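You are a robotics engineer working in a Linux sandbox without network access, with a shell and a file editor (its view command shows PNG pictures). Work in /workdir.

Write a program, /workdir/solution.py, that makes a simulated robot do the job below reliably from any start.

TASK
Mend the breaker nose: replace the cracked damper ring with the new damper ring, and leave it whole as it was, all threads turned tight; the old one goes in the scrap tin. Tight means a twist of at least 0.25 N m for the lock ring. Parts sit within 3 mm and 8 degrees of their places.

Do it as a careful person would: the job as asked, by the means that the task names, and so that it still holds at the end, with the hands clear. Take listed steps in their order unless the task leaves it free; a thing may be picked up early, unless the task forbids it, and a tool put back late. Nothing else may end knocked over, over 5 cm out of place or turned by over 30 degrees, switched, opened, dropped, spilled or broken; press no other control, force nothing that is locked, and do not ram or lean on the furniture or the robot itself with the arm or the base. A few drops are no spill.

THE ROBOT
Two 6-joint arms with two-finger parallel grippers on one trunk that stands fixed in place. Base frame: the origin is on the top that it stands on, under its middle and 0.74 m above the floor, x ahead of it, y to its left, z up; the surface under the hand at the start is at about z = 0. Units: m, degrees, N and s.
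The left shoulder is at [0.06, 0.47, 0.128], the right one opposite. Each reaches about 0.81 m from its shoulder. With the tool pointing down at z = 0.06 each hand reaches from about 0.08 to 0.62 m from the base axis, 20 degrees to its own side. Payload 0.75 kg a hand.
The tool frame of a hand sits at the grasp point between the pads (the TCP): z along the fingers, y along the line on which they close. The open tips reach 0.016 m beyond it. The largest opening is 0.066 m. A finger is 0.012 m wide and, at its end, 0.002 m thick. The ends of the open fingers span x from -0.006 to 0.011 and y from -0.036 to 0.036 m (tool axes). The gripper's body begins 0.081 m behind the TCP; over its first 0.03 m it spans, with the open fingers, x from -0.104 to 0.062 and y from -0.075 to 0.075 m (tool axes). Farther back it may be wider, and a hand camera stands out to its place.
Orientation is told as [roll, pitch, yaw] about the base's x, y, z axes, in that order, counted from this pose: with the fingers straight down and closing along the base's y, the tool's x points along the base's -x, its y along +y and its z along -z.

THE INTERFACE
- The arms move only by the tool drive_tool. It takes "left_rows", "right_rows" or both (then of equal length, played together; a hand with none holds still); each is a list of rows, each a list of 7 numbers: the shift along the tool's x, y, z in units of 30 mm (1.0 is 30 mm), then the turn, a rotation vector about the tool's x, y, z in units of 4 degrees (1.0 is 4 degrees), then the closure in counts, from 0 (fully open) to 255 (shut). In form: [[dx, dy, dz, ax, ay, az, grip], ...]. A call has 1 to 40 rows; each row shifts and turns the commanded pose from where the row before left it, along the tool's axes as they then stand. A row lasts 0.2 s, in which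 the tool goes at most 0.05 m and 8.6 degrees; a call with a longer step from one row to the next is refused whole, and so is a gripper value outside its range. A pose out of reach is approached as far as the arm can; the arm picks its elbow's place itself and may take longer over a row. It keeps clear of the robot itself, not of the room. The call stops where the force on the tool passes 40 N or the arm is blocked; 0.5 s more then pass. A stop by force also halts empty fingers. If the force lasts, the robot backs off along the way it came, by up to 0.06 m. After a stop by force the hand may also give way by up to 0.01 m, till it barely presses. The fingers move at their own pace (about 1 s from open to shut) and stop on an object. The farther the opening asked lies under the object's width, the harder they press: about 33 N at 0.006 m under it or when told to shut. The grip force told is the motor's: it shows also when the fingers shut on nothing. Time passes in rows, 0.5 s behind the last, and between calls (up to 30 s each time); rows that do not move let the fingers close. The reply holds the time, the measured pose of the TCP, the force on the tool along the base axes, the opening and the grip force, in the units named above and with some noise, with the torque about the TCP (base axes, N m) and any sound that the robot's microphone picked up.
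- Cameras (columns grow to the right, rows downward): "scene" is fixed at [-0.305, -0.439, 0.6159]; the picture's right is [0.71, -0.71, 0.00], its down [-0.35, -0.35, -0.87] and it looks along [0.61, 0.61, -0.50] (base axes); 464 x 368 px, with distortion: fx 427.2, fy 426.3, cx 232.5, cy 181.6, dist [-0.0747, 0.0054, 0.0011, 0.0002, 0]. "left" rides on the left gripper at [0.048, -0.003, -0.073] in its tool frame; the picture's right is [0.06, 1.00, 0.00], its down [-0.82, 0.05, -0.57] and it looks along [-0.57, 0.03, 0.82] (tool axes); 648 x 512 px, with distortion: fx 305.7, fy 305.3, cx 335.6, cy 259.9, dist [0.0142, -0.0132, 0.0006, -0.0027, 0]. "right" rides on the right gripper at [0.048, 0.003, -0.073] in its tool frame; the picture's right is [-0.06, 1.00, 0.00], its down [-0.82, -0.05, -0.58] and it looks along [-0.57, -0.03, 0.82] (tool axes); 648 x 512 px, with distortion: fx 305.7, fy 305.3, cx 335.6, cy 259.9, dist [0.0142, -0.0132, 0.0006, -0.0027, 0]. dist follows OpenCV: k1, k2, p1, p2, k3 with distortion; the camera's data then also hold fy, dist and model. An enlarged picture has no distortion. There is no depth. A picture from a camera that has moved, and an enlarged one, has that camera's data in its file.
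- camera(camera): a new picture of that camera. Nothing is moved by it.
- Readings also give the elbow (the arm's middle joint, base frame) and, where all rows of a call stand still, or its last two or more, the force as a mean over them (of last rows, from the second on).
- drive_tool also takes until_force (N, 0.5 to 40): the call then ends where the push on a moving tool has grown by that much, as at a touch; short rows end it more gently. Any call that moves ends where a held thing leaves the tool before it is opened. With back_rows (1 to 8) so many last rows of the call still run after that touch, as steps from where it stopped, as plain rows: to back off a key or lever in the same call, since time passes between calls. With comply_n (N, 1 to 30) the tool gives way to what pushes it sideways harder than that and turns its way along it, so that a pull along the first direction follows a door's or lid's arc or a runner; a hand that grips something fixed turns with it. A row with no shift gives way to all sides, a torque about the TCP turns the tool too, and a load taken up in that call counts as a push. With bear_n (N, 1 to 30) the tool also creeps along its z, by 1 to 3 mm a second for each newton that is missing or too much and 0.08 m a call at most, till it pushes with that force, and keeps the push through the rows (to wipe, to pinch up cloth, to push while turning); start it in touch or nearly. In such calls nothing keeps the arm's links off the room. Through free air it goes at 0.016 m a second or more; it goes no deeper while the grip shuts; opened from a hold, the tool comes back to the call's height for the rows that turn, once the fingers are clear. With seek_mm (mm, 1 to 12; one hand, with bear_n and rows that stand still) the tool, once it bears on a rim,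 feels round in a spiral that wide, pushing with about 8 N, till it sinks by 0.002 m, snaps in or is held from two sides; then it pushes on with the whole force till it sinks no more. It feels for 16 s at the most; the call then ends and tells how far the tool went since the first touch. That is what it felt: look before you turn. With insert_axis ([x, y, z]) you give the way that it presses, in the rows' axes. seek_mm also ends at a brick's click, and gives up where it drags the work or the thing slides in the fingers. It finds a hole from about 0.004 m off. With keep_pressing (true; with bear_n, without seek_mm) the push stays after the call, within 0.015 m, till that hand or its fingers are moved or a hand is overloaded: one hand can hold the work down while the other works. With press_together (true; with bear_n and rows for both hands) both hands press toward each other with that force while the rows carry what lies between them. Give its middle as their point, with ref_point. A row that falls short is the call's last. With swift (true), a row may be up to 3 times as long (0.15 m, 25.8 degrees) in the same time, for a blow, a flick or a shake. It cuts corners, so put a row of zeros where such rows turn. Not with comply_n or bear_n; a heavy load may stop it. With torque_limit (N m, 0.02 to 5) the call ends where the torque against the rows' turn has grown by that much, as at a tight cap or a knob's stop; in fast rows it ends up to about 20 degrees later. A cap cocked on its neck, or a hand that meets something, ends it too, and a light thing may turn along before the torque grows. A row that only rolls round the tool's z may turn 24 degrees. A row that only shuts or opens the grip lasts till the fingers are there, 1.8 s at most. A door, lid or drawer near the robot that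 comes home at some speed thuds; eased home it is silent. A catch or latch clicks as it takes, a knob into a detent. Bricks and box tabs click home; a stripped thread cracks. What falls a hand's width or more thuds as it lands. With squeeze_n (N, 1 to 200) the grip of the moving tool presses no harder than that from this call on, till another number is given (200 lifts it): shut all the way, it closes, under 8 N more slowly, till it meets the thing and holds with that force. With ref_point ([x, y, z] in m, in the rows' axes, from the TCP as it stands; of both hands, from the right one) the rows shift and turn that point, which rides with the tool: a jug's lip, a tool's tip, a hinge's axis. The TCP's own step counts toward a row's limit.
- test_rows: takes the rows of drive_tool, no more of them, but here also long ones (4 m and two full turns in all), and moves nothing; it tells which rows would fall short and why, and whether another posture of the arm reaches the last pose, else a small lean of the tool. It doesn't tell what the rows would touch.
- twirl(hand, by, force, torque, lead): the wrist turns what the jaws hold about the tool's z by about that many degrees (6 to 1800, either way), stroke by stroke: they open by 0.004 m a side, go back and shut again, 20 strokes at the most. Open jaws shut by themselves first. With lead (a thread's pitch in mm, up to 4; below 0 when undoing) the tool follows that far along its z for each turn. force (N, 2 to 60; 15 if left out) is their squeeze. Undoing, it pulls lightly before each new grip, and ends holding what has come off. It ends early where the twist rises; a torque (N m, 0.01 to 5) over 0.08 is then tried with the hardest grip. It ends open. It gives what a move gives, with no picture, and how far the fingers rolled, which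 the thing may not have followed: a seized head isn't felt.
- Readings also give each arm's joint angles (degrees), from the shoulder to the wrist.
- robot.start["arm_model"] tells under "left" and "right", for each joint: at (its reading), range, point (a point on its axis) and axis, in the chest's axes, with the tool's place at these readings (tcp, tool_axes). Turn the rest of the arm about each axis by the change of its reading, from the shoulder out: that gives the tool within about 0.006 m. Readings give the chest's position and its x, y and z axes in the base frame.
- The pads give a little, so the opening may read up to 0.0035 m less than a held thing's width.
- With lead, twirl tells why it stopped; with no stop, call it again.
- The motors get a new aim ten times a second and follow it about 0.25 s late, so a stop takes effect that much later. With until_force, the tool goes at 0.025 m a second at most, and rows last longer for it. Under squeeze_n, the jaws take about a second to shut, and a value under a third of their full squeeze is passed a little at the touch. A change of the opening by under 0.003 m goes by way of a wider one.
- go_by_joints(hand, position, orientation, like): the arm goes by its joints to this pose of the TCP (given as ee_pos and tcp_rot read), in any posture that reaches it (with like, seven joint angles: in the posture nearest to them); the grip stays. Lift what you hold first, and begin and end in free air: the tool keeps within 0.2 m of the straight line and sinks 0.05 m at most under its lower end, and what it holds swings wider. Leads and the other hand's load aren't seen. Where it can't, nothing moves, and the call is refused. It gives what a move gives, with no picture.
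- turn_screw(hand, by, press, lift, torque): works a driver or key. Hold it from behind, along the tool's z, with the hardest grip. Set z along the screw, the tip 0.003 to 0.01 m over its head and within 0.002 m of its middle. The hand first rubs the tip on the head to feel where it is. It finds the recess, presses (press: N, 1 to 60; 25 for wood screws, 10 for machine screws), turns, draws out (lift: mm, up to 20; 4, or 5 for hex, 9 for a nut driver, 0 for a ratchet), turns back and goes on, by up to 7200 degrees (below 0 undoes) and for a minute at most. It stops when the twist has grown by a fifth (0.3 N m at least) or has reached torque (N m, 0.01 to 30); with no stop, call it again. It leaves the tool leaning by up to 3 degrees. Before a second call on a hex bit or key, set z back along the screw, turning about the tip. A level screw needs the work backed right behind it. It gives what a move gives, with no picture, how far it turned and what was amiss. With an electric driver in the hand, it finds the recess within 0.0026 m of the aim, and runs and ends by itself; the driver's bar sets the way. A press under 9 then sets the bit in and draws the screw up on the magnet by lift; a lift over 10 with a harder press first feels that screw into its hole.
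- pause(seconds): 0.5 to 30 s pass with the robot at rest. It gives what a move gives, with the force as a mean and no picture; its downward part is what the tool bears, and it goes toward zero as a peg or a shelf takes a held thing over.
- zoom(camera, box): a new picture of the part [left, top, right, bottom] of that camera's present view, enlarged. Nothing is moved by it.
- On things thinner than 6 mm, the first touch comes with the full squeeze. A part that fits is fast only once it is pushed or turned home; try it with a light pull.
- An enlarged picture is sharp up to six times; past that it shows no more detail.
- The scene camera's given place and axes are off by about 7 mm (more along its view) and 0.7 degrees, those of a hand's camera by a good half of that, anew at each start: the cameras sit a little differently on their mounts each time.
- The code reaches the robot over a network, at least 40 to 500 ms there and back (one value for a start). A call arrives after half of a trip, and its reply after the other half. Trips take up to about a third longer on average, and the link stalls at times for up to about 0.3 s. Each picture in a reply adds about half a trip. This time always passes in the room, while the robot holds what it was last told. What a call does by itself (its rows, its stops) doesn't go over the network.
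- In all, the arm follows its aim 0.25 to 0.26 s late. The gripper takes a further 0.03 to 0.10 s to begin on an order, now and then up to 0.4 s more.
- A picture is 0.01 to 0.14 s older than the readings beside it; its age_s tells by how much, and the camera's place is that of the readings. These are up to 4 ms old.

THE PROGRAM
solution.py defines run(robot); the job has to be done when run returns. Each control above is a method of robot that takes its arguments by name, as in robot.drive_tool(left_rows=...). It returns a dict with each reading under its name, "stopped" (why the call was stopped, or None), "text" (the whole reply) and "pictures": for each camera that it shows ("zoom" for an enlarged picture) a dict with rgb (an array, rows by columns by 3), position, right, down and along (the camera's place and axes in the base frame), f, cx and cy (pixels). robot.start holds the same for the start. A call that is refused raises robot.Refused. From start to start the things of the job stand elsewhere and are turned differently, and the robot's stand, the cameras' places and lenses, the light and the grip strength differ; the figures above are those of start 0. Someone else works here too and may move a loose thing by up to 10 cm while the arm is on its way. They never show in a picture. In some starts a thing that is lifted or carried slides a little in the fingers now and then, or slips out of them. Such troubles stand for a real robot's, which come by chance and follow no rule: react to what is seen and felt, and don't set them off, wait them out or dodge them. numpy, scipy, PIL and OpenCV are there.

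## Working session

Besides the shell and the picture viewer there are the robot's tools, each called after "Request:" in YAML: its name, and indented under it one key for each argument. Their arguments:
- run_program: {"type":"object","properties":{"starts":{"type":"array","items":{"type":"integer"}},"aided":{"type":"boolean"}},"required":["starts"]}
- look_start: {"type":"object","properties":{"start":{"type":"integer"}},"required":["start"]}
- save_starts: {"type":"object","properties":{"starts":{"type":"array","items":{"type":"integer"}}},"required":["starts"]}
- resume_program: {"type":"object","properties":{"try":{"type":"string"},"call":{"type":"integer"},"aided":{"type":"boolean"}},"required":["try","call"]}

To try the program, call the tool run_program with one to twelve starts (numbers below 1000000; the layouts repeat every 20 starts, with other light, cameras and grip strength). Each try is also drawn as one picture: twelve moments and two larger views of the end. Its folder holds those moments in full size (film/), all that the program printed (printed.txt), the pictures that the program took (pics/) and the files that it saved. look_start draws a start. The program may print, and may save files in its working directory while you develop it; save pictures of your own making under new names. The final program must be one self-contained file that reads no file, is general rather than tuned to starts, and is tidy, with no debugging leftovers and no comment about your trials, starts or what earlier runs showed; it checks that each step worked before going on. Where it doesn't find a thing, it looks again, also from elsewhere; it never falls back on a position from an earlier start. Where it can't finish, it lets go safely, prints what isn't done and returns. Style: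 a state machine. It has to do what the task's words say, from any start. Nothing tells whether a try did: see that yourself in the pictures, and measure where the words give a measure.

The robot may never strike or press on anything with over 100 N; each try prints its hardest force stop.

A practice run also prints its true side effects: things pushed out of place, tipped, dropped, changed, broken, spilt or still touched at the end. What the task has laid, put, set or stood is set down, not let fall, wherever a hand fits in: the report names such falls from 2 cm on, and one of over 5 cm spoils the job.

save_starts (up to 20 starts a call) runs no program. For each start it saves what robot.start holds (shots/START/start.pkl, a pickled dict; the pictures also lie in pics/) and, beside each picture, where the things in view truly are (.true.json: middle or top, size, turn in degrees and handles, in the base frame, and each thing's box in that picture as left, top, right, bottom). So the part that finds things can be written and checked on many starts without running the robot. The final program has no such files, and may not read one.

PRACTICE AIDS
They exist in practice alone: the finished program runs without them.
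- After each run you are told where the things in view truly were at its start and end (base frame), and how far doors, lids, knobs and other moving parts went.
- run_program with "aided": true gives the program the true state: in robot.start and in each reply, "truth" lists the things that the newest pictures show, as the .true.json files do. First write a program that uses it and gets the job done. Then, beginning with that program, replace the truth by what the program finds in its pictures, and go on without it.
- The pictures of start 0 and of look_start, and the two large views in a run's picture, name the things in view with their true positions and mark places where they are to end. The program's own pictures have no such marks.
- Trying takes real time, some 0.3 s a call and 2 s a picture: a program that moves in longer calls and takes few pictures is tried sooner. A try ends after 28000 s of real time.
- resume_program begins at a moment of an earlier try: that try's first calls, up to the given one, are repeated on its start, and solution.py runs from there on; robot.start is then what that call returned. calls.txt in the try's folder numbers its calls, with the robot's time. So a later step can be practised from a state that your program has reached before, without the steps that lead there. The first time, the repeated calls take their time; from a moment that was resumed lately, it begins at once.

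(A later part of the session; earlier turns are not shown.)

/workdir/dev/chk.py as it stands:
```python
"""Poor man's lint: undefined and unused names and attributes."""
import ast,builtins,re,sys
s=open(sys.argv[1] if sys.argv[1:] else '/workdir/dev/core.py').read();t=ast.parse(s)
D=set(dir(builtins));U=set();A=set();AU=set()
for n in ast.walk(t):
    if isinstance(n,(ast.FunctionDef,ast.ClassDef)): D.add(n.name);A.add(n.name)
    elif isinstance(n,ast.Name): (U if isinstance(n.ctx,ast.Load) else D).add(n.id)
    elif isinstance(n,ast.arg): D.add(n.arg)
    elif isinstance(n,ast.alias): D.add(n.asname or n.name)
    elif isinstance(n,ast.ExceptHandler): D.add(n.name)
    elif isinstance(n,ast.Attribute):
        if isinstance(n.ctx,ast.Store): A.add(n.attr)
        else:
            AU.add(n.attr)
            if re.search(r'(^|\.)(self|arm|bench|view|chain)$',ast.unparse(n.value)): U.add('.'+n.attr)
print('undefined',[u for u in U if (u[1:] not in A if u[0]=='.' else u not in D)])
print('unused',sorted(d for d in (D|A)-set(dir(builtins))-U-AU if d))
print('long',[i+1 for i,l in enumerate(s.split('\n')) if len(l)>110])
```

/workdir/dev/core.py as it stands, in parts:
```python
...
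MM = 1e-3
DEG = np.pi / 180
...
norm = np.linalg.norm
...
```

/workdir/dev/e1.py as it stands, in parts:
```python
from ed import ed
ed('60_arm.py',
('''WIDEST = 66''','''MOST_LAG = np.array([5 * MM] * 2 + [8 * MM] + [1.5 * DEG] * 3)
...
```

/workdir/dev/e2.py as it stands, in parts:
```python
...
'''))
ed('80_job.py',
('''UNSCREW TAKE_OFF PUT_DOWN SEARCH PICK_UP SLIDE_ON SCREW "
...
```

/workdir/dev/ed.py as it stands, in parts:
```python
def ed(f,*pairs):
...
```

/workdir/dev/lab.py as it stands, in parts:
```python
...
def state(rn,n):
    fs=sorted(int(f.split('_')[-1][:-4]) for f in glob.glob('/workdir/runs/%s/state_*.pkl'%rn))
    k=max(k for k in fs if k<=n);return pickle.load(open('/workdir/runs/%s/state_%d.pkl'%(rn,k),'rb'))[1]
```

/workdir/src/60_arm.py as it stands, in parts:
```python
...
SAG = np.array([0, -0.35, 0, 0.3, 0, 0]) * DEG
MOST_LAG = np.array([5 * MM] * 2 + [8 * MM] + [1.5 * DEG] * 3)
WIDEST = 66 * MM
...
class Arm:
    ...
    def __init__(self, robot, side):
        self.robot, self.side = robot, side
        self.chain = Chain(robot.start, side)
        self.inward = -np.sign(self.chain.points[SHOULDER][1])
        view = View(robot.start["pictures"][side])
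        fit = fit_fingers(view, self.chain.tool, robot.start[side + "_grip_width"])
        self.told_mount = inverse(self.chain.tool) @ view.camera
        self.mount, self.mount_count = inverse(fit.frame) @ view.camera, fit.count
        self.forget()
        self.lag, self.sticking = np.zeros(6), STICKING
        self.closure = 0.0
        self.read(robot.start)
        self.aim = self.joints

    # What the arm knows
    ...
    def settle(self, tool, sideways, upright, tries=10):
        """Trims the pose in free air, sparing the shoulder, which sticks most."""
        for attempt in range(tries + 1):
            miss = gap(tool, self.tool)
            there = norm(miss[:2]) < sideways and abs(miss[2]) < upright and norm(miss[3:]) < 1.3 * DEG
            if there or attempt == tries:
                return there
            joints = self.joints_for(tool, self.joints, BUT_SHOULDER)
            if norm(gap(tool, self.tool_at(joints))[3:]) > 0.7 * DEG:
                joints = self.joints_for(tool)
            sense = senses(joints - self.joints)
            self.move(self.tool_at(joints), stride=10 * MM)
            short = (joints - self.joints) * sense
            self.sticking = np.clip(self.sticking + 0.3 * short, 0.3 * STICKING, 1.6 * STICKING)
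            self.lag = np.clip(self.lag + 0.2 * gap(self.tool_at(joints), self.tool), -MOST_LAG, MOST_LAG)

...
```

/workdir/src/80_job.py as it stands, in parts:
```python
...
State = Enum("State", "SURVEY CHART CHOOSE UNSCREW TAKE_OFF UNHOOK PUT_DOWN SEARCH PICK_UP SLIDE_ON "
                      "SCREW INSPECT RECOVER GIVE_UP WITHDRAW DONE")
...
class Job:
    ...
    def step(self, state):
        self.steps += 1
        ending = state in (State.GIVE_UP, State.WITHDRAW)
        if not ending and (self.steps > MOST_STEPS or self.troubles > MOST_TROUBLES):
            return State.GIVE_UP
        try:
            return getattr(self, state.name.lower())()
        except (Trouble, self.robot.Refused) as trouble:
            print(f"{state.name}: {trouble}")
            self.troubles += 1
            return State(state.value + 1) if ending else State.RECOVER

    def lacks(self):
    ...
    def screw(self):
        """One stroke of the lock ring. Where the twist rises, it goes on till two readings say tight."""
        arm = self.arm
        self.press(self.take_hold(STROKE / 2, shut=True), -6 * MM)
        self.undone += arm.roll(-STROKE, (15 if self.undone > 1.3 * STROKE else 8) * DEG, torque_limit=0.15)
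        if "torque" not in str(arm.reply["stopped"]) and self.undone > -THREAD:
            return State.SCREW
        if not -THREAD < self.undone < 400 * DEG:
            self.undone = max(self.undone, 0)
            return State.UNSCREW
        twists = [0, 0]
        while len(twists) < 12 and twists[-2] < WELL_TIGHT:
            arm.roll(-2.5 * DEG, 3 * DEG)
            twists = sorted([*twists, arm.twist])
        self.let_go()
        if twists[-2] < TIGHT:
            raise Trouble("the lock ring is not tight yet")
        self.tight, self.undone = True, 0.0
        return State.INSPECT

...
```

```bash
cd /workdir; cat src/40_jig.py src/45_tin.py src/50_parts.py src/70_bench.py
```

```text
# ---------------------------------------------------------------- the jig in a picture

SHAFT_TOP, SPINDLE_TOP = 134 * MM, 152.15 * MM
TO_BLUE = (-1, 0, 1)
PLATE = rectangle(-56.1 * MM, 56.1 * MM, 62 * MM, 7.3 * MM, 6 * MM, 4 * MM, (1, 0, -1))
LABEL = rectangle(-53.56 * MM, -42.37 * MM, 35.08 * MM, 7.9 * MM, 1.5 * MM, 3 * MM, (-1, -0.5, 0.5))
FLANGE = rectangle(-35.9 * MM, 35.9 * MM, 35.9 * MM, 17.6 * MM, 9 * MM, 5 * MM, TO_BLUE)
WASHERS = np.vstack([circle(6.87 * MM, 8.9 * MM, 16, TO_BLUE, x * MM, y * MM)
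                     for x in (-46, 46) for y in (-52, 52)])
SOCKET = polygon(circle(5.94 * MM, 0, 6)[:, :2], SPINDLE_TOP, MM, MM, BRIGHTER)
JIG_DRUMS = np.array([(30, 17, 58), (23, 58, 66), (13, 66, 133), (9, 133, 151)]) * MM


def jig_outline(eye, drums, details):
    """The jig's edges that show from the eye, past the drums of the parts on it."""
    if details:
        edges = [rim[~facing(rim, eye)] for rim in (PLATE, FLANGE, WASHERS)]
    else:
        edges = [PLATE.copy()]
        edges[0][facing(PLATE, eye), 2] = 0
    outline = np.vstack([*edges, LABEL])
    outline = outline[~behind(outline[:, PLACE], eye, [*JIG_DRUMS, *drums])]
    return np.vstack([outline, SOCKET]) if details else outline


def slide_onto_plate(view, jig, drums):
    """The jig's pose, swung about the camera till the plate's outline meets the blue plate."""
    eye = view.eye(jig)
    outline = jig_outline(eye, drums, False)[::2]
    warmth = np.log(view.smooth[..., 0] + 10) - np.log(view.smooth[..., 2] + 10)
    gradient = np.dstack(np.gradient(cv2.GaussianBlur(warmth, (0, 0), 1.6))[::-1])
    gradient[[0, -1]] = gradient[:, [0, -1]] = 0
    shifts = np.mgrid[-80:81:2, -80:81:2].reshape(2, -1).T
    trials = []
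    for yaw in np.arange(-9, 10, 3) * DEG:
        frame = jig @ pose([0, 0, 0], turn(yaw * UP))
        pixels, _, across = cross_directions(view, outline, frame)
        rise = (sample(gradient, pixels + shifts[:, None]) * across).sum(2) * outline[:, CHANGE][:, 0]
        score = np.clip(rise, -0.1, 0.1).mean(1)
        trials.append((score.max(), frame, shifts[score.argmax()]))
    _, frame, shift = max(trials, key=lambda trial: trial[0])
    goal = view.pixels(np.zeros(3), frame) + shift
    spot = np.zeros(2)
    for _ in range(3):
        pixel, slope = slopes(lambda xy: view.pixels(np.r_[xy, 0], frame), spot)
        spot += np.linalg.solve(slope, goal - pixel)
    eye, spot = view.eye(frame), np.r_[spot, 0]
    swing = np.cross(eye / norm(eye), (eye - spot) / norm(eye - spot))
    return frame @ nudged(np.eye(4), np.r_[0.35 * spot, 0.65 * swing], eye)


def lean_onto_socket(view, jig):
    """The jig's pose, leant about its foot till the spindle's top meets the dark socket."""
    shifts = np.mgrid[-14:14.1:0.5, -14:14.1:0.5, 0:1].reshape(3, -1).T * MM
    light = np.log(view.smooth.min(2) + 10)
    core, inside, outside = (
        sample(light, view.pixels(SOCKET[:, PLACE] * [scale, scale, 1] + shifts[:, None], jig))
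        for scale in (0.35, 0.75, 1.2))
    score = np.clip(outside - inside, -0.3, 0.3).mean(1) - np.c_[core, inside].std(1)
    return jig @ pose([0, 0, 0], turn(np.cross(UP, shifts[score.argmax()]) / SPINDLE_TOP))


def fit_jig(view, jig, drums):
    """The jig's pose as this picture shows it, from a near guess."""
    def fit(guess, details, lean, reaches):
        return fit_outline(view, lambda frame: jig_outline(view.eye(frame), drums, details), guess,
                           [15 * MM] * 3 + [lean, lean, 3 * DEG], reaches)

    best = fit(jig, True, 2 * DEG, (5, 3, 2, 2))
    for reaches in [(12, 8, 5, 3), (5, 4, 3)]:
        if best.share < 0.9:
            frame = fit(jig, False, 0.1 * DEG, reaches).frame
            other = fit(lean_onto_socket(view, frame), True, 3 * DEG, (4, 3, 2, 2))
            best = max(best, other, fit(other.frame, True, 2 * DEG, (8, 5, 3, 2, 2)), key=hit_count)
    return best


def blue_places(view):
    """Guesses at the jig's pose, wherever the table looks blue."""
    tints, shown = from_above(view, 7 * MM)
    blue = shown & (tints[..., RED] < -0.25) & (tints[..., YELLOW] < -0.3)
    places = list(peaks(blurred(blue, 45 * MM) - 0.05, 2, 0.1))
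    return [level(place, yaw) for yaw in sorted(np.arange(-36, 37, 18) * DEG, key=abs) for place in places]


def find_jig(view, guesses, drums):
    """The fit of the jig with its cap on, from guesses that may be far off and lean; or None."""
    def merit(fit):
        return fit.count > 100 and looks_like(view, CAP, fit.frame @ pose(CAP.seat * UP)) and fit.share

    eye = view.camera[:3, 3]
    leans = [np.zeros(3), *circle(4.5 * DEG, 0, 6)[:, PLACE], *circle(9 * DEG, 0, 8)[:, PLACE]]
    for guess in guesses:
        best = fit_jig(view, guess, drums)
        for lean in leans:
            if merit(best) < 0.88:
                ray = turn(-lean) @ (guess[:3, 3] - eye)
                standing = pose(eye - ray * eye[2] / ray[2], guess[:3, :3])
                slid = slide_onto_plate(view, nudged(standing, np.r_[0, 0, 0, lean], eye), drums)
                best = max(best, fit_jig(view, slid, drums), key=merit)
        if merit(best) > 0.68:
            return best
    return None
# ---------------------------------------------------------------- the tin in a picture

TIN_HALF = np.array([64, 54]) * MM
TIN_RIM, TIN_FLOOR = 35 * MM, 4 * MM


def outside_box(points, frame, half):
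    """How far points lie outside a level rectangle; inside it is negative."""
    beyond = abs(carried(inverse(frame), points)[..., :2]) - half
    return norm(np.maximum(beyond, 0), axis=-1) + np.minimum(beyond.max(-1), 0)


def find_tin(view, region):
    """The pose of the tin, a rim that is grey inside and warmer outside, and how clear it is."""
    tints, shown = from_above(view, TIN_RIM)
    grey = shown * np.clip((-0.25 - tints[..., RED] - tints[..., YELLOW]) / 0.2, -0.5, 0.5)
    trials = []
    for yaw in np.arange(0, 180, 4) * DEG:
        beyond = outside_box(PATCH, level([0, 0, 0], yaw), TIN_HALF)
        stencil = -beyond * np.exp(-0.5 * (beyond / (4 * MM)) ** 2)
        stencil /= abs(stencil).sum()
        in_sight = cv2.filter2D(shown.astype("f4"), -1, abs(stencil))
        score = 2 * cv2.filter2D(grey, -1, stencil) / np.maximum(in_sight, 0.7) * region
        trials.append((level(TABLE.reshape(-1, 3)[score.argmax()], yaw), score.max()))
    return max(trials, key=lambda trial: trial[1])
# ---------------------------------------------------------------- the parts in a picture

# All parts are tubes; a part's frame lies in the middle of its foot. The seat is the foot's
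# height on the spindle, and the pinch is how far above the foot the fingertips hold it. The hue
# tells how much redder and yellower than the table it is, and by how much that may vary.
Part = namedtuple("Part", "name radius bore height seat pinch hue")
CAP = Part("dust cap", *np.array([16.8, 9.8, 21, 134, 8]) * MM, (0.7, -0.2, 0.2))
LOCK = Part("lock ring", *np.array([19, 12.35, 12, 121, 4]) * MM, (-0.16, -0.26, 0.11))
SLEEVE = Part("grip sleeve", *np.array([25.8, 12.5, 32, 89, 14]) * MM, (-0.17, -0.28, 0.11))
COLLAR = Part("thrust collar", *np.array([21, 12.35, 9, 80, 3]) * MM, (0.02, 0.44, 0.2))
OLD = Part("cracked damper ring", *np.array([22, 12.45, 14, 66, 4]) * MM, (0.08, -0.03, 0.11))
NEW = OLD._replace(name="new damper ring", hue=(0.43, 0.37, 0.18))
BEVEL = 0.8 * MM


def tube_outline(part, eye):
    """The edges of a part that show from an eye above it; a wall seen edge-on has only one."""
    def arc(radius, z, least, most):
        rim = circle(radius, z, 48)
        toward = eye[:2] - rim[:, :2]
        front = (toward * rim[:, :2]).sum(1) / norm(toward, axis=1) / radius
        return rim[(front >= least) & (front <= most)]

    def radius_at_brim(rim):
        return norm(rim[:, :2] + (eye[:2] - rim[:, :2]) * (brim - BEVEL) / eye[2], axis=1)

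    brim, blur = part.height - BEVEL, 0.013 * norm(eye)
    foot, floor = arc(part.radius, BEVEL, 0.2, 2), circle(part.bore, BEVEL, 48)
    return np.vstack([arc(part.radius, brim, -2, 0), arc(part.radius - 0.7 * BEVEL, part.height, 0.5, 2),
                      arc(part.bore, brim, 0.4, 2), arc(part.bore + BEVEL, part.height, -2, 0),
                      foot[radius_at_brim(foot) > part.radius + blur],
                      floor[radius_at_brim(floor) < part.bore - blur]])


def likely_shifts(view, outline, frame, shifts, count):
    """Those of the shifts that lay the outline best on edges, kept apart from each other."""
    across = cross_directions(view, outline, frame)[2]
    logs = np.log(view.smooth + 15)
    pixels = view.pixels(outline[:, PLACE] + shifts[:, None], frame)
    step = norm(sample(logs, pixels + 1.5 * across) - sample(logs, pixels - 1.5 * across), axis=2)
    score = np.minimum(step, 0.35).mean(1)
    for _ in range(count):
        best = shifts[score.argmax()]
        score[norm(shifts - best, axis=1) < 2.5 * MM] = 0
        yield best


def fit_part(view, part, guess, spread):
    """The part's pose as this picture shows it."""
    def outline_at(frame):
        return tube_outline(part, view.eye(frame))

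    steps = [np.arange(-int(2.5 * wide / step), int(2.5 * wide / step) + 1) * step
             for wide, step in zip(spread, (0.8 * MM, 0.8 * MM, 2 * MM))]
    shifts = np.array(np.meshgrid(*steps)).reshape(3, -1).T
    fits = [fit_outline(view, outline_at, guess, [*spread, 1e-4], (3, 2, 2), part.pinch * UP, [*shift, 0, 0, 0])
            for shift in likely_shifts(view, tube_outline(part, view.eye(guess)), guess, shifts, 4)]
    return max(fits, key=hit_count)


def likeness(tints, part):
    """How well tints match the part's hue. The brass of the collar pales where it glares."""
    glare = np.clip((tints[..., LIGHT] - 0.25) / 0.2, 0, 1) * (part == COLLAR)
    return np.exp(-0.5 * (norm(tints[..., :2] - part.hue[:2], axis=-1) / part.hue[2] / (1 + glare)) ** 2)


def looks_like(view, part, frame):
    """Whether the part's top shows at that pose, in the part's colour."""
    pixels = view.pixels(circle((part.radius + part.bore) / 2, part.height, 36)[:, PLACE], frame)
    return np.mean(view.shows(pixels) & (likeness(sample(view.tints, pixels[None]), part) > 0.5)) > 0.5


def roundness(tints, radii):
    """How clearly edges run along circles of these radii round each cell."""
    along_x, along_y = np.gradient(tints, axis=(0, 1))
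    grain = ((along_x + 1j * along_y) ** 2).sum(2)
    grain /= abs(grain) + 0.04 ** 2
    spokes = PATCH[..., 0] + 1j * PATCH[..., 1]
    rims = sum(np.exp(-0.5 * ((abs(spokes) - radius) / MM) ** 2) for radius in radii)
    stencil = rims / rims.sum() * np.exp(2j * np.angle(spokes))
    return cv2.filter2D(grain.real, -1, stencil.real) + cv2.filter2D(grain.imag, -1, stencil.imag)


def find_part(view, part, region, floor, expected):
    """The place of the part, if it shows lying flat at that height in the region; else None.

    In the cells where it is expected, a clear shape will do without the colour.
    """
    tints, shown = from_above(view, floor + part.height)
    face = (abs(norm(PATCH, axis=2) - (part.radius + part.bore) / 2) < 2.5 * MM).astype("f4")
    alike = cv2.filter2D(likeness(tints, part) * shown, -1, face / face.sum())
    circular = roundness(tints, (part.radius, part.bore))
    for place in peaks(circular * np.maximum(alike, expected) * region - 0.15, 3, part.radius):
        fit = fit_part(view, part, pose(place + floor * UP), [1.2 * MM, 1.2 * MM, 0.7 * MM, DEG, DEG])
        shape = (at_cells(circular, place) + fit.share) * (fit.count > 47)
        if shape > 1.15 and looks_like(view, part, fit.frame) or shape > 1.5 and at_cells(expected, place):
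            return fit.frame[:3, 3]
    return None


def drum(radius, foot, top):
    return np.vstack([circle(radius, z, 24)[:, PLACE] for z in (foot, top)])


def find_on_spindle(view, part, jig):
    """The part's pose, if it shows on the spindle, level or else cocked; otherwise None."""
    fingers, fits = view.covered, []
    for tilts, play, least in [([0 * UP], 1, 15), (circle(19 * DEG, 0, 6)[:, PLACE], 6, 35)]:
        for foot in np.arange(part.seat + 3 * MM, SHAFT_TOP + 14 * MM, 10 * MM):
            top = foot + part.height
            view.covered = fingers.copy()
            for radius, end in [(14 * MM, SHAFT_TOP), (10.5 * MM, SPINDLE_TOP)]:
                if top < end:
                    view.cover(drum(radius, top - 3 * MM, end), jig)
            spread = [0.4 * MM * play ** 0.5] * 2 + [3 * MM] + [play * DEG] * 2
            for tilt in tilts:
                fit = fit_part(view, part, jig @ pose(foot * UP, turn(tilt)), spread)
                plain = fit.share > 0.85 and fit.count > 55 and foot > part.seat + 12 * MM
                if plain or fit.share > 0.5 and fit.count > least and looks_like(view, part, fit.frame):
                    fits.append(fit)
        if fits:
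            return max(fits, key=hit_count).frame
    return None
# ---------------------------------------------------------------- what stands on the bench

WHOLE = [NEW, COLLAR, SLEEVE, LOCK, CAP]
PLATE_HALF = np.array([56, 62]) * MM
MAST_DRUMS = np.array([(52, 0, 58), (40, 58, 104)]) * MM
HOVER = 45 * MM
UPRIGHT, ANY_LEAN = [0.0], np.array([0, 15, -15, 28, -28]) * DEG
Grasp = namedtuple("Grasp", "tool lean room")


def open_for(part):
    return min(2 * part.radius + 14 * MM, WIDEST)


def underside(opening):
    """Points on the hand's fingers, camera and body, in the tool's frame."""
    def slab(back, front, half, rise):
        return np.array([(x, y, 16 - rise) for x in np.linspace(back, front, int(front - back) // 8 + 2)
                         for y in np.linspace(-half, half, int(half) // 4 + 2)]) * MM

    half = opening / 2 / MM
    return np.vstack([slab(-3, 9, half + 2, 0), slab(-9, 12, half + 9, 15), slab(-14, 15, half + 16, 31),
                      slab(-27, 18, half + 42, 60), slab(30, 68, 22, 72), slab(-104, 62, 75, 97)])


class Bench:
    """What is known of the jig, the tin, the parts and the free table round them."""

    def __init__(self):
        self.jig = self.tin = self.mast = None
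        self.stack = [OLD, COLLAR, SLEEVE, LOCK, CAP]
        self.loose = {}
        self.wood = np.zeros(TABLE.shape[:2], bool)
        self.known = np.zeros_like(self.wood)
        self.from_tall = None

    @property
    def nose(self):
        return self.jig[:3, 3]

    @property
    def drums(self):
        return [(part.radius + MM, part.seat, part.seat + part.height) for part in self.stack]

    @property
    def scrapped(self):
        return OLD in self.loose and self.in_tin(self.loose[OLD])

    def in_tin(self, position):
        return outside_box(position, self.tin, TIN_HALF) < -15 * MM

    def from_mast(self, points):
        """How far points lie from the axis of the robot's mast, which leans back."""
        x, y, z = np.moveaxis(points - self.mast, -1, 0)
        return np.hypot(np.maximum(x + 0.15 * np.maximum(z - 75 * MM, 0), 0), y)

    def cover_nose(self, view):
        for radius, foot, top in [*JIG_DRUMS, *self.drums]:
            if view.shows(view.pixels(drum(radius, foot, top), self.jig)).any():
                view.cover(drum(radius + MM, foot, top), self.jig)

    def chart(self, view):
        """Charts the bare table that the picture shows. Whatever is unknown and big is taken to be tall."""
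        self.cover_nose(view)
        tints, shown = from_above(view, 0)
        eye = view.camera[:3, 3]
        self.wood |= blurred(wooden(tints) & shown & around(eye, 1.4 * eye[2]), 3 * MM) > 0.7
        self.known |= (self.wood | around(self.mast, 60 * MM)
                       | (outside_box(TABLE, self.jig, PLATE_HALF) < 15 * MM)
                       | (outside_box(TABLE, self.tin, TIN_HALF) < 15 * MM))
        unknown = depth_in(~self.known)
        self.from_tall = depth_in(unknown < 32 * MM) - np.maximum(unknown, 32 * MM)

    def find(self, view, part, near=None):
        """Looks for a loose part in the picture, and notes its place if it shows."""
        self.chart(view)
        region, expected = self.from_tall > 0, np.zeros_like(self.wood)
        if near is not None:
            region, expected = region & around(near, 0.14), around(near, 7 * MM)
        for floor, within in [(0.0, ~self.in_tin(TABLE)), (TIN_FLOOR, self.in_tin(TABLE))]:
            place = find_part(view, part, region & within, floor, expected)
            if place is not None:
                self.loose[part] = place
                return True
        return False

    def spot_tin(self, views, region=True, least=0.72):
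        """Looks for the tin in the pictures, and notes its pose if it shows that clearly."""
        for view in views:
            self.cover_nose(view)
        trials = [find_tin(view, region & ~around(self.nose, 0.1)) for view in views]
        tin, clearness = max(trials, key=lambda trial: trial[1])
        if clearness > least:
            self.tin = tin
        return clearness > least

    def vacant(self, view, part, place):
        """Whether bare table, or the tin's floor, still shows round the place. If not, that is charted."""
        self.cover_nose(view)
        tints, shown = from_above(view, place[2])
        if self.in_tin(place):
            strange = (tints[..., RED] + tints[..., YELLOW] > -0.12) & self.in_tin(TABLE)
        else:
            strange = ~wooden(tints) & around(place, part.radius + 15 * MM)
        strange = blurred(shown & strange, 3 * MM) > 0.7
        if strange.sum() > 40:
            self.wood &= ~strange
        return strange.sum() <= 40

    def clearance(self, points, part):
        """How far the points keep from all things but that part."""
        z = points[:, 2]
        posts = [(self.nose, radius, top) for radius, _, top in [*JIG_DRUMS, *self.drums]]
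        posts += [(self.mast, radius, top) for radius, _, top in MAST_DRUMS]
        posts += [(place, other.radius, other.height) for other, place in self.loose.items() if other != part]
        gaps = [np.maximum(norm((points - place)[:, :2], axis=1) - radius, z - top)
                for place, radius, top in posts]
        return np.min([*gaps, np.maximum(outside_box(points, self.jig, PLATE_HALF), z - 12 * MM),
                       np.maximum(abs(outside_box(points, self.tin, TIN_HALF - MM)) - 2 * MM, z - TIN_RIM),
                       at_cells(self.from_tall, points) + 0.4 * z, self.from_mast(points) - 22 * MM])

    def best_grasp(self, arm, part, place, leans=UPRIGHT, liked_yaw=None):
        """The hand's pose at a part lying there, with the first lean that keeps clear of other things."""
        outward = arm.outward(place)
        liked_yaw = outward if liked_yaw is None else liked_yaw
        shape, best = underside(open_for(part)), Grasp(None, 0, -1)
        for lean in leans:
            trials = []
            for yaw in [liked_yaw, *(outward + np.arange(-150, 151, 10) * DEG)]:
                tool = hand_at(place + part.pinch * UP, yaw, lean)
                wrist = carried(tool, -0.17 * UP)
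                forearm = np.linspace(wrist, arm.shoulder + wrist * UP, 25)
                room = min(self.clearance(carried(tool, shape), part), self.from_mast(forearm).min() - 65 * MM)
                trials.append((min(room, 20 * MM) - 2 * MM * abs(wrapped(yaw - liked_yaw)), room, tool))
            for _, room, tool in sorted(trials, key=lambda trial: -trial[0])[:10]:
                if room > best.room and arm.reaches(tool) and arm.reaches(raised(tool, HOVER)):
                    best = Grasp(tool, lean, room)
                    break
            if best.room > (8 if lean else 2) * MM:
                break
        return best

    def free_spot(self, part, hands):
        """A place on the bare table, near the nose, that these hands (arm and lean) get at."""
        room = [depth_in(self.wood) - part.radius - 4 * MM, outside_box(TABLE, self.tin, TIN_HALF) - 37 * MM,
                self.from_tall - 47 * MM, self.from_mast(TABLE) - 122 * MM]
        room += [norm((TABLE - place)[..., :2], axis=2) - part.radius - other.radius - 24 * MM
                 for other, place in self.loose.items()]
        cost = norm((TABLE - self.nose)[..., :2], axis=2)
        for arm in {arm for arm, _ in hands}:
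            cost += 0.8 * np.maximum(abs(arm.distance(TABLE) - 0.39), 0.05)
        for spare in (18 * MM, 6 * MM):
            for place in peaks((np.min(room, 0) > spare) / cost, 60, 12 * MM):
                if all(self.best_grasp(arm, part, place, [lean]).room > spare for arm, lean in hands):
                    return place
        raise Trouble(f"there is no free place for the {part.name}")
```

```bash
cd /workdir; cat dev/build.py dev/j.py dev/exp.py dev/ed.py; cat dev/resume.txt; ls runs | tail -40
```

```text
import glob,sys,os
def source(): return '\n\n'.join(open(f).read() for f in sorted(glob.glob('/workdir/src/*.py')))
if __name__=='__main__':
    s=source(); open('/workdir/dev/core.py','w').write(s)
    if len(sys.argv)>1:
        if sys.argv[1]!='final':
            open('/workdir/dev/exp.py','w').write('from core import *\nimport core\n'+'\n'.join(open(f).read() for f in sys.argv[1:]))
            s='''import sys; sys.path.insert(0,'/workdir/dev')
import exp
def run(robot):
    out=sys.stdout; sys.stdout=open('log.txt','w',buffering=1)
    try: r=exp.run(robot)
    finally: sys.stdout=out
    print(r)
'''
        open('/workdir/solution.py','w').write(s)
"""Development harness: logs what the job does."""
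from rec import Rec
import sys,pickle,time,traceback,copy
np.set_printoptions(precision=1,suppress=True,linewidth=200)
SHORT={'dust cap':'cap','lock ring':'lock','grip sleeve':'sleeve','thrust collar':'collar','cracked damper ring':'old','new damper ring':'new','scrap tin':'tin','breaker leaflet':'leaf','extension bar':'bar'}
G={'truth':{},'notes':[]}
def note(s):
    s=' '.join(s.split());print('!!',s)
    if not s.endswith('stopped: slip') and sum(n.endswith(s) for n in G['notes'])<2: G['notes'].append('%d %s'%(G['robot'].n,s))
def wrap(owner,name,after):
    f=getattr(owner,name)
    def g(*a,**k):
        r=f(*a,**k);after(r,*a,**k);return r
    setattr(owner,name,g)
def after_drive(r,a,rows,**k):
    j=G['job'];n=j.bench.nose if j.bench.jig is not None else 0;R=a.reply;fr=[f.name for f in traceback.extract_stack()[:-2] if f.name not in('g','step','run','loop','<module>')][-3:]
    ex=[l[:110] for l in R['text'].split('\n') if not l.startswith(('left','right','chest','t:','head'))]
    print(G['robot'].n,a.side[0],'/'.join(fr),len(rows),(a.tips-n)/MM,a.tool[:2,2]/DEG,'j6 %.0f w %.1f g %.0f'%(a.joints[5]/DEG,a.opening/MM,a.squeeze),np.round(R[a.side+'_force']),a.twist,
          ('foot %s'%(((a.tool@j.held)[:3,3]-n)/MM) if j.held is not None else ''),ex or '')
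    if 'truth' in R: truth(R)
    for l in ex:
        if 'heard' in l and l not in('heard: pop','heard: snap'): note(l)
def truth(R):
    for t in R.get('truth') or []:
        if 'centre' in t and t['name'] in SHORT:
            k=SHORT[t['name']];c=np.r_[t['centre'][:2],t['foot_top_z'][0]]/MM;o=G['truth'].get(k)
            if k=='cap' and 'nose' not in G: G['nose']=c*[1,1,0]
            if o is None or abs(o[0]-c).max()>1.1 or abs(o[1]-t['tilt'])>1: print('   T',k,c-G.get('nose',0),'tilt',t['tilt'],'yaw',t['yaw']);G['truth'][k]=(c,t['tilt'])
wrap(core.Arm,'drive',after_drive)
wrap(core.Arm,'look',lambda r,a,**k:(print(G['robot'].n,'look'),truth(G['robot'].last),pickle.dump((G['robot'].n,r.camera,a.tool,a.opening,G['job'].bench.jig,G['job'].held,G['job'].part,list(G['job'].bench.stack)),G['views']),G['views'].flush()))
wrap(core,'find_jig',lambda r,*a:print('   JIG',r and '%.2f %d'%(r.share,r.count)))
wrap(core,'find_on_spindle',lambda r,v,p,*a:print('   spindle',SHORT[p.name],None if r is None else '%.1f tilt %.0f'%(r[2,3]/MM,np.arccos(min(1,r[2,2]))/DEG)))
wrap(core,'fit_jig',lambda r,v,jig,*a:sys._getframe(2).f_code.co_name=='sight' and print('   jig %.2f'%r.share,r.count,(carried(r.frame,.15*UP)-carried(jig,.15*UP))/MM))
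def after_part(r,v,p,g,s):
    if sys._getframe(2).f_code.co_name not in('find_part','find_on_spindle'):
        a=G['job'].arm;H=inverse(a.tool)@r.frame;print('   part',SHORT[p.name],'%.2f'%r.share,r.count,'tool',H[:3,3]/MM,H[:2,2]/DEG,'world',(r.frame[:3,3]-G['job'].bench.nose)/MM,looks_like(v,p,r.frame))
wrap(core,'fit_part',after_part)
wrap(core,'find_part',lambda r,v,p,*a:print('   find',SHORT[p.name],None if r is None else (r-G['job'].bench.nose)/MM))
wrap(core,'find_tin',lambda r,*a:r[1]>.5 and print('   tin %.2f'%r[1],(r[0][:3,3]-G['job'].bench.nose)/MM))
def save(job,state):
    r=job.robot;job.robot=None
    for a in job.arms:a.robot=None
    if state.name not in('SURVEY','CHART') or r.n==0: pickle.dump((r.n,job,state.name,G['truth'],G.get('nose',0)),open(f'state_{r.n}.pkl','wb'))
    job.robot=r
    for a in job.arms:a.robot=r
def loop(job,state):
    t0=time.time();G['job']=job;G['views']=open('views.pkl','wb')
    while state!=State.DONE:
        save(job,state);print('==',job.robot.n,state.name,job.part and SHORT[job.part.name],'t %.0f real %.0f'%(job.arm.reply['t'],time.time()-t0));n=job.troubles;old=state
        try: state=job.step(state)
        except Exception: traceback.print_exc(file=sys.stdout);note('CRASH '+traceback.format_exc()[-200:]);break
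        if job.troubles>n: sys.stdout.flush();note('%s %s'%(job.part and SHORT[job.part.name],open('log.txt').read().strip().split('\n')[-1][-70:]))
    return 'calls %d t %.0f real %.0f %s'%(job.robot.n,job.arm.reply['t'],time.time()-t0,G['notes'])
def run(robot):
    robot=G['robot']=Rec(robot)
    if robot.start['t']>1:
        n,job,state,G['truth'],G['nose']=pickle.load(open(open('/workdir/dev/resume.txt').read().strip(),'rb'));robot.n=n;job.robot=robot
        for a in job.arms:a.robot=robot
        return loop(job,State[state])
    truth(robot.start)
    return loop(Job(robot),State.SURVEY)
from core import *
import core
"""Development harness: logs what the job does."""
from rec import Rec
import sys,pickle,time,traceback,copy
np.set_printoptions(precision=1,suppress=True,linewidth=200)
SHORT={'dust cap':'cap','lock ring':'lock','grip sleeve':'sleeve','thrust collar':'collar','cracked damper ring':'old','new damper ring':'new','scrap tin':'tin','breaker leaflet':'leaf','extension bar':'bar'}
G={'truth':{},'notes':[]}
def note(s):
    s=' '.join(s.split());print('!!',s)
    if not s.endswith('stopped: slip') and sum(n.endswith(s) for n in G['notes'])<2: G['notes'].append('%d %s'%(G['robot'].n,s))
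def wrap(owner,name,after):
    f=getattr(owner,name)
    def g(*a,**k):
        r=f(*a,**k);after(r,*a,**k);return r
    setattr(owner,name,g)
def after_drive(r,a,rows,**k):
    j=G['job'];n=j.bench.nose if j.bench.jig is not None else 0;R=a.reply;fr=[f.name for f in traceback.extract_stack()[:-2] if f.name not in('g','step','run','loop','<module>')][-3:]
    ex=[l[:110] for l in R['text'].split('\n') if not l.startswith(('left','right','chest','t:','head'))]
    print(G['robot'].n,a.side[0],'/'.join(fr),len(rows),(a.tips-n)/MM,a.tool[:2,2]/DEG,'j6 %.0f w %.1f g %.0f'%(a.joints[5]/DEG,a.opening/MM,a.squeeze),np.round(R[a.side+'_force']),a.twist,
          ('foot %s'%(((a.tool@j.held)[:3,3]-n)/MM) if j.held is not None else ''),ex or '')
    if 'truth' in R: truth(R)
    for l in ex:
        if 'heard' in l and l not in('heard: pop','heard: snap'): note(l)
def truth(R):
    for t in R.get('truth') or []:
        if 'centre' in t and t['name'] in SHORT:
            k=SHORT[t['name']];c=np.r_[t['centre'][:2],t['foot_top_z'][0]]/MM;o=G['truth'].get(k)
            if k=='cap' and 'nose' not in G: G['nose']=c*[1,1,0]
            if o is None or abs(o[0]-c).max()>1.1 or abs(o[1]-t['tilt'])>1: print('   T',k,c-G.get('nose',0),'tilt',t['tilt'],'yaw',t['yaw']);G['truth'][k]=(c,t['tilt'])
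wrap(core.Arm,'drive',after_drive)
wrap(core.Arm,'look',lambda r,a,**k:(print(G['robot'].n,'look'),truth(G['robot'].last),pickle.dump((G['robot'].n,r.camera,a.tool,a.opening,G['job'].bench.jig,G['job'].held,G['job'].part,list(G['job'].bench.stack)),G['views']),G['views'].flush()))
wrap(core,'find_jig',lambda r,*a:print('   JIG',r and '%.2f %d'%(r.share,r.count)))
wrap(core,'find_on_spindle',lambda r,v,p,*a:print('   spindle',SHORT[p.name],None if r is None else '%.1f tilt %.0f'%(r[2,3]/MM,np.arccos(min(1,r[2,2]))/DEG)))
wrap(core,'fit_jig',lambda r,v,jig,*a:sys._getframe(2).f_code.co_name=='sight' and print('   jig %.2f'%r.share,r.count,(carried(r.frame,.15*UP)-carried(jig,.15*UP))/MM))
def after_part(r,v,p,g,s):
    if sys._getframe(2).f_code.co_name not in('find_part','find_on_spindle'):
        a=G['job'].arm;H=inverse(a.tool)@r.frame;print('   part',SHORT[p.name],'%.2f'%r.share,r.count,'tool',H[:3,3]/MM,H[:2,2]/DEG,'world',(r.frame[:3,3]-G['job'].bench.nose)/MM,looks_like(v,p,r.frame))
wrap(core,'fit_part',after_part)
wrap(core,'find_part',lambda r,v,p,*a:print('   find',SHORT[p.name],None if r is None else (r-G['job'].bench.nose)/MM))
wrap(core,'find_tin',lambda r,*a:r[1]>.5 and print('   tin %.2f'%r[1],(r[0][:3,3]-G['job'].bench.nose)/MM))
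def save(job,state):
    r=job.robot;job.robot=None
    for a in job.arms:a.robot=None
    if state.name not in('SURVEY','CHART') or r.n==0: pickle.dump((r.n,job,state.name,G['truth'],G.get('nose',0)),open(f'state_{r.n}.pkl','wb'))
    job.robot=r
    for a in job.arms:a.robot=r
def loop(job,state):
    t0=time.time();G['job']=job;G['views']=open('views.pkl','wb')
    while state!=State.DONE:
        save(job,state);print('==',job.robot.n,state.name,job.part and SHORT[job.part.name],'t %.0f real %.0f'%(job.arm.reply['t'],time.time()-t0));n=job.troubles;old=state
        try: state=job.step(state)
        except Exception: traceback.print_exc(file=sys.stdout);note('CRASH '+traceback.format_exc()[-200:]);break
        if job.troubles>n: sys.stdout.flush();note('%s %s'%(job.part and SHORT[job.part.name],open('log.txt').read().strip().split('\n')[-1][-70:]))
    return 'calls %d t %.0f real %.0f %s'%(job.robot.n,job.arm.reply['t'],time.time()-t0,G['notes'])
def run(robot):
    robot=G['robot']=Rec(robot)
    if robot.start['t']>1:
        n,job,state,G['truth'],G['nose']=pickle.load(open(open('/workdir/dev/resume.txt').read().strip(),'rb'));robot.n=n;job.robot=robot
        for a in job.arms:a.robot=robot
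        return loop(job,State[state])
    truth(robot.start)
    return loop(Job(robot),State.SURVEY)

# experiment: makes parts slip
PLAN=eval(open('/workdir/dev/slip.txt').read())
plain_drive=core.Arm.drive
def step_of(row): return pose(np.array(row[:3])*.03,turn(np.array(row[3:6])*4*DEG))
def slipping_drive(a,rows,**k):
    job=G['job']
    if 'rng' not in G:
        s=G['robot'].start;G['rng']=np.random.default_rng(int(abs(s['right_force'][0]*1e4+s['right_ee_pos'][0]*1e6))+PLAN['seed']);G['left']=PLAN['most'];G['way']=None
    if job.held is None or a.squeeze<8: G['way']=None;return plain_drive(a,rows,**k)
    if G['way'] is None:
        table=job.foot<.03
        G['way']=G['rng'].uniform(*PLAN['table' if table else 'spindle'])*MM if G['left'] and G['rng'].random()<PLAN['chance'][int(table)] else 9
    for i,row in enumerate(rows):
        G['way']-=norm(row[:3])*.03
        if G['way']<0:
            T=a.chain.forward(a.aim)[0]
            for r in rows[:i:-1]: T=T@inverse(step_of(r));a.aim=a.chain.solve(T,a.aim)
            G['left']-=1;G['way']=9
            plain_drive(a,rows[:i+1]+[[0.]*6+[max(0,a.closure-30)]]*0+[[0.]*6+[float(np.interp(2*job.part.radius/MM+5,[18.8,35,50,66],[180,120,60,0]))]]*3+a.still(4));k=SHORT[job.part.name];t=G['truth'].get(k,(0,0));note('INJECT %s at %s -> %s %s'%(k,((a.tool@job.held)[:3,3]-job.bench.nose).round(3)/MM,t[0]-G['nose'],t[1]))
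            a.reply['stopped']='slip';return False
    return plain_drive(a,rows,**k)
core.Arm.drive=slipping_drive
def ed(f,*pairs):
    f='/workdir/src/'+f;s=open(f).read()
    for p in pairs:
        if len(p)==2:
            assert s.count(p[0])==1,(s.count(p[0]),p[0]);s=s.replace(*p)
        else:
            i=s.index(p[0]);j=s.index(p[1],i+1) if p[1] else len(s);s=s[:i]+p[2]+s[j:]
    open(f,'w').write(s)
019_start76
019_start77
019_start78
019_start79
020_start121
020_start123
020_start124
020_start125
020_start127
020_start128
020_start129
020_start130
020_start70
020_start72
020_start77
020_start90
021_start131
021_start132
021_start133
021_start134
021_start135
021_start136
021_start137
021_start138
022_start140
022_start141
022_start142
022_start143
022_start145
022_start147
022_start150
022_start154
023_start144
023_start146
023_start148
023_start149
023_start151
023_start152
023_start153
023_start155cat: dev/resume.txt: No such file or directory
```

```bash
cd /workdir/dev; python3 - <<'E'
from ed import ed
ed('60_arm.py',
 ("MOST_LAG = np.array([5 * MM] * 2 + [8 * MM] + [1.5 * DEG] * 3)","MOST_LAG = np.array([5 * MM, 5 * MM, 12 * MM, 1.5 * DEG, 1.5 * DEG, 5 * DEG])"),
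 ("and norm(miss[3:]) < 1.3 * DEG","and norm(miss[3:5]) < 1.3 * DEG"),
 ("""                self.aim = self.joints
                return False""","""                self.aim, self.lag = self.joints, np.zeros(6)
                return False"""))
ed('50_parts.py',
 ("""        if fits:
            return max(fits, key=hit_count).frame
    return None
""","""        best = max(fits, key=hit_count).frame if fits else None
        if fits and best[2, 3] < part.seat + 7 * MM:
            break
    return best
"""))
ed('80_job.py',
 ("""            print(f"{state.name}: {trouble}")
            self.troubles += 1
            return State(state.value + 1) if ending else State.RECOVER
""","""            self.note(trouble)
            return State(state.value + 1) if ending else State.RECOVER

    def note(self, trouble):
        print("Trouble:", trouble)
        self.troubles += 1
"""),
 ("""            self.undone = max(self.undone, 0)
""","""            self.note("the lock ring's thread has not taken")
            self.undone = max(self.undone, 0)
"""))
E
cd ..; python3 dev/build.py dev/j.py; python3 dev/chk.py; ls runs/020_start125 | head -40; grep -n "==" runs/020_start125/log.txt | sed -n 10,30p
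```

```text
undefined []
unused ['_', '__init__', 'choose', 'give_up', 'inspect', 'pick_up', 'put_down', 'recover', 'screw', 'search', 'survey', 'take_off', 'unhook', 'unscrew', 'withdraw']
long [516, 675, 997, 1375]
calls.txt
film
film.png
log.pkl
log.txt
pics
printed.txt
solution.py
state_0.pkl
state_108.pkl
state_117.pkl
state_120.pkl
state_127.pkl
state_136.pkl
state_145.pkl
state_157.pkl
state_160.pkl
state_164.pkl
state_194.pkl
state_198.pkl
state_227.pkl
state_231.pkl
state_260.pkl
state_264.pkl
state_293.pkl
state_297.pkl
state_30.pkl
state_326.pkl
state_33.pkl
state_330.pkl
state_359.pkl
state_363.pkl
state_39.pkl
state_393.pkl
state_397.pkl
state_426.pkl
state_430.pkl
state_459.pkl
state_463.pkl
state_49.pkl
113:== 61 UNSCREW lock t 120 real 132
123:== 68 UNSCREW lock t 136 real 144
132:== 75 TAKE_OFF lock t 150 real 155
142:== 81 PUT_DOWN lock t 161 real 164
159:== 90 CHOOSE lock t 175 real 177
160:== 90 TAKE_OFF sleeve t 175 real 177
174:== 99 PUT_DOWN sleeve t 194 real 193
191:== 108 CHOOSE sleeve t 208 real 209
192:== 108 TAKE_OFF collar t 208 real 209
208:== 117 RECOVER collar t 228 real 225
214:== 120 CHOOSE collar t 231 real 229
215:== 120 TAKE_OFF old t 231 real 229
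229:== 127 PUT_DOWN old t 247 real 244
251:== 136 RECOVER old t 261 real 264
252:== 136 PUT_DOWN old t 261 real 264
272:== 145 RECOVER old t 275 real 283
273:== 145 PUT_DOWN old t 275 real 283
297:== 157 CHOOSE old t 292 real 303
301:== 160 PICK_UP old t 303 real 309
309:== 164 SEARCH old t 309 real 316
370:== 194 RECOVER old t 359 real 359
```

```bash
cd /workdir; echo /workdir/runs/020_start125/state_117.pkl > dev/resume.txt; sed -n 115,120p runs/020_start125/calls.txt | cut -c1-150
```

```text
115 220.9 s drive_tool
116 224.3 s drive_tool
117 227.6 s drive_tool
118 229.4 s drive_tool
119 230.8 s drive_tool
120 230.9 s camera
```

Request:
resume_program:
  try: "020_start125"
  call: 117
  aided: true

```text
start 125: the program ran to its end; ended at 629 s after 221 calls; force stops 0; side effects: none; picture: runs/024_start125/film.png
truly, at the start (base frame, m): new damper ring middle [0.315, 0.137, 0.007], turned 164.0 degrees; grip sleeve middle [0.285, 0.04, 0.105], turned -90.0 degrees; lock ring middle [0.285, 0.04, 0.127], turned -90.0 degrees; dust cap middle [0.285, 0.04, 0.145], turned -90.0 degrees; cracked damper ring middle [0.285, 0.04, 0.073], turned -90.0 degrees; scrap tin top [0.3, -0.105, 0.004], turned -92.0 degrees; scrap tin middle [0.3, -0.105, 0.018], turned -92.0 degrees; breaker leaflet middle [0.55, 0.097, 0.133], turned -87.0 degrees
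truly, at the end (base frame, m): new damper ring middle [0.285, 0.04, 0.073], turned 34.0 degrees; thrust collar middle [0.285, 0.04, 0.084], turned 34.0 degrees; grip sleeve middle [0.285, 0.04, 0.105], turned -100.0 degrees; lock ring middle [0.285, 0.04, 0.127], turned 14.0 degrees; dust cap middle [0.285, 0.04, 0.145], turned -81.0 degrees; cracked damper ring middle [0.298, -0.103, 0.011], turned -28.0 degrees; scrap tin top [0.301, -0.104, 0.004], turned -92.0 degrees; demolition breaker middle [0.539, -0.374, 0.04], turned -90.0 degrees; breaker leaflet middle [0.55, 0.097, 0.133], turned -87.0 degrees; scrap tin middle [0.301, -0.104, 0.018], turned -92.0 degrees
calls 338 t 629 real 300 []
```

```bash
cd /workdir; head -40 runs/024_start125/log.txt | cut -c1-190
```

```text
== 117 RECOVER collar t 228 real 0
118 l recover/let_go/grip 2 [  1.1  -2.8 175.6] [-0.2  0.4] j6 2 w 56.6 g 0 [ 3. -6.  3.] -0.01 foot [  0.8  -0.6 171.5] 
119 l recover/glide/move 4 [  0.3  -3.9 175.5] [-0.3  0.1] j6 2 w 56.6 g 0 [  5. -10.   5.] 0.03  
120 look
   jig 0.80 189 [ 0.3  0.1 -0. ]
   spindle collar 127.2 tilt 18
== 120 UNHOOK collar t 231 real 5
121 l unhook/travel/move 10 [ -1.   -0.1 170.2] [-0.3  0. ] j6 -119 w 56.6 g 0 [  6. -11.   3.] -0.01  
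122 look
   jig 0.78 173 [-0.9 -1.  -0.2]
123 l straddle/settle/move 6 [ -1.7  -1.2 166.8] [17.3 -0.2] j6 -110 w 56.6 g 0 [ 1. -4. -2.] -0.04  
124 l straddle/glide/move 8 [ -1.3  -1.5 130.7] [17.4 -0.3] j6 -108 w 56.6 g 0 [ 2. -7.  1.] 0.03  
125 l straddle/settle/move 4 [ -1.4  -1.8 129.6] [17.3 -0.5] j6 -108 w 56.6 g 0 [  5. -11.   4.] 0.11  
126 l straddle/settle/move 4 [ -1.6  -1.4 129.7] [17.2 -0.4] j6 -108 w 56.6 g 0 [-3.  5. -3.] -0.04  
127 l straddle/settle/move 4 [ -0.5  -0.7 129.8] [17.4 -0.3] j6 -108 w 56.6 g 0 [ 1. -1.  0.] -0.03  
128 l unhook/pinch/grip 2 [ -0.5  -0.5 129.8] [17.4 -0.3] j6 -108 w 41.0 g 33 [ 2. -2. -0.] -0.03  
129 l unhook/glide/move 7 [ -0.8  -0.1 128.5] [-0.2 -0.1] j6 -119 w 40.8 g 33 [ 0. -0. -2.] -0.05 foot [ -0.6  -0.2 125.7] 
   T collar [  0.   0. 127.] tilt 3 yaw -87.0
130 l draw_off/glide/move 6 [ -0.6   0.9 138.7] [-0.2  0.3] j6 -120 w 40.8 g 33 [-1.  2. -4.] 0.02 foot [ -0.4   0.8 135.9] 
   T collar [  0.   1. 137.] tilt 4 yaw -87.0
131 l draw_off/glide/move 11 [ -0.3   0.5 176.4] [-0.  0.] j6 -120 w 40.8 g 33 [-5. 10. -8.] -0.04 foot [ -0.1   0.3 173.6] 
   T collar [  0.   0. 175.] tilt 4 yaw -87.0
== 131 PUT_DOWN collar t 252 real 19
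132 l over_free_spot/travel/move 14 [-15.7 172.2 177.2] [ 0.  -0.6] j6 1 w 40.8 g 32 [ 1. -1. -3.] 0.0 foot [-15.7 172.4 174.4] 
   T collar [-12. 172. 175.] tilt 4 yaw 46.0
133 look
   part collar 0.72 81 tool [-2.4 -0.1 17.4] [1.4 0.1] world [-13.7 170.9 175.9] True
134 l put_down/set_down/move 7 [-17.6 174.   47. ] [ 0.  -0.3] j6 0 w 40.8 g 33 [-4.  5. -4.] -0.01 foot [-16.1 172.1  45.6] 
   T collar [-13. 174.  45.] tilt 4 yaw 45.0
135 look
   part collar 0.72 80 tool [-2.2 -0.2 17.1] [2.  0.1] world [-15.8 172.7  46.1] True
136 l set_down/glide/move 9 [-15.5 172.3   6.9] [-0.1 -0.3] j6 1 w 40.8 g 33 [ 3. -4. -0.] 0.05 foot [-14.2 170.6   5.9] 
   T collar [-11. 172.   6.] tilt 4 yaw 46.0
137 l press/glide/move 5 [-14.4 171.8   0.7] [-0.  -0.4] j6 0 w 40.8 g 33 [ 0. -0. -2.] 0.05 foot [-13.1 170.   -0.3] 
   T collar [-10. 172.   0.] tilt 3 yaw 46.0
138 l set_down/let_go/grip 2 [-14.4 171.9   0. ] [-0.  -0.7] j6 0 w 56.1 g 0 [ 5. -6. -0.] -0.03 foot [-13.1 170.1  -1. ] 
   T collar [-10. 172.   0.] tilt 0 yaw 46.0
139 l set_down/glide/move 8 [-17.  173.4  46.7] [-0.  -0.6] j6 0 w 56.1 g 0 [-4.  3. -3.] -0.01  
140 look
   find collar [-12.6 171.3  -0.8]
```

```bash
cd /workdir; for s in 131 132 134; do echo $s; grep "==" runs/021_start$s/log.txt | tail -8; grep "T cap" runs/021_start$s/log.txt | tail -2; done
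```

```text
131
== 0 SURVEY
== 15 SURVEY
== 30 CHART
== 30 CHOOSE
== 30 TAKE_OFF
== 38 PUT_DOWN
   T cap [  0.  -1. 177.] tilt 0 yaw -90.0
   T cap [  4.   1. 138.] tilt 22 yaw -36.0
132
== 0 SURVEY
== 15 SURVEY
== 30 CHART
== 30 CHOOSE
== 33 TAKE_OFF
== 42 PUT_DOWN
   T cap [ -1.   1. 175.] tilt 0 yaw -90.0
   T cap [ -3.   4. 137.] tilt 26 yaw -86.0
134
== 0 SURVEY
== 15 SURVEY
== 30 CHART
== 30 CHOOSE
== 33 TAKE_OFF
== 42 PUT_DOWN
   T cap [  0.   0. 176.] tilt 1 yaw -90.0
   T cap [ -4.  -3. 139.] tilt 26 yaw -57.0
```

```bash
cd /workdir; tail -8 runs/021_start132/log.txt | cut -c1-190; tail -3 runs/021_start132/calls.txt; ls runs/021_start132; echo /workdir/runs/021_start132/state_42.pkl > dev/resume.txt
```

```text
45 look
46 l let_fall/travel/move 14 [ -0.2  -0.6 239.6] [-0.4  0.3] j6 5 w 47.7 g 0 [ 5. -8.  6.] -0.04  
47 look
!! cap k0 [ -3.   4. 137.] r 5 tilt 26
49 l let_fall/travel/move 7 [ -1.2   3.4 192.8] [-0.3  0.6] j6 -56 w 47.7 g 0 [  8. -15.   4.] -0.03  
50 look
51 l let_fall/travel/move 10 [ -2.5   3.  197.5] [-0.2  0.2] j6 64 w 47.7 g 0 [  6. -11.   6.] 0.0  
52 look
50 114.0 s camera
51 117.1 s drive_tool
52 117.5 s camera
calls.txt
film
film.png
log.pkl
log.txt
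pics
printed.txt
solution.py
state_0.pkl
state_30.pkl
state_33.pkl
state_42.pkl
views.pkl
```

Request:
resume_program:
  try: "021_start132"
  call: 52
  aided: true

```text
start 132: the program ran to its end; ended at 816 s after 322 calls; force stops 0; side effects: none; picture: runs/025_start132/film.png
truly, at the start (base frame, m): new damper ring middle [0.283, 0.162, 0.007], turned 31.0 degrees; thrust collar middle [0.285, 0.04, 0.084], turned -90.0 degrees; grip sleeve middle [0.285, 0.04, 0.105], turned -90.0 degrees; lock ring middle [0.285, 0.04, 0.127], turned -90.0 degrees; dust cap middle [0.285, 0.04, 0.145], turned -90.0 degrees; cracked damper ring middle [0.285, 0.04, 0.073], turned -90.0 degrees; scrap tin top [0.212, -0.148, 0.004], turned -92.0 degrees; breaker leaflet middle [0.478, 0.076, 0.133], turned -86.0 degrees; scrap tin middle [0.212, -0.148, 0.018], turned -92.0 degrees
truly, at the end (base frame, m): new damper ring middle [0.285, 0.04, 0.073], turned -28.0 degrees; thrust collar middle [0.285, 0.04, 0.084], turned -90.0 degrees; grip sleeve middle [0.285, 0.04, 0.105], turned -89.0 degrees; lock ring middle [0.285, 0.04, 0.127], turned 1.0 degrees; dust cap middle [0.285, 0.04, 0.145], turned 89.0 degrees; cracked damper ring middle [0.211, -0.148, 0.011], turned -161.0 degrees; scrap tin top [0.212, -0.148, 0.004], turned -92.0 degrees; demolition breaker middle [0.539, -0.374, 0.04], turned -90.0 degrees; breaker leaflet middle [0.478, 0.076, 0.133], turned -86.0 degrees; scrap tin middle [0.212, -0.148, 0.018], turned -92.0 degrees
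calls 364 t 816 real 567 ['44 cap Trouble: the dust cap slipped', '46 cap Trouble: the left arm was stopped: out of reach', '79 cap Trouble: the dust cap was not seen']
```

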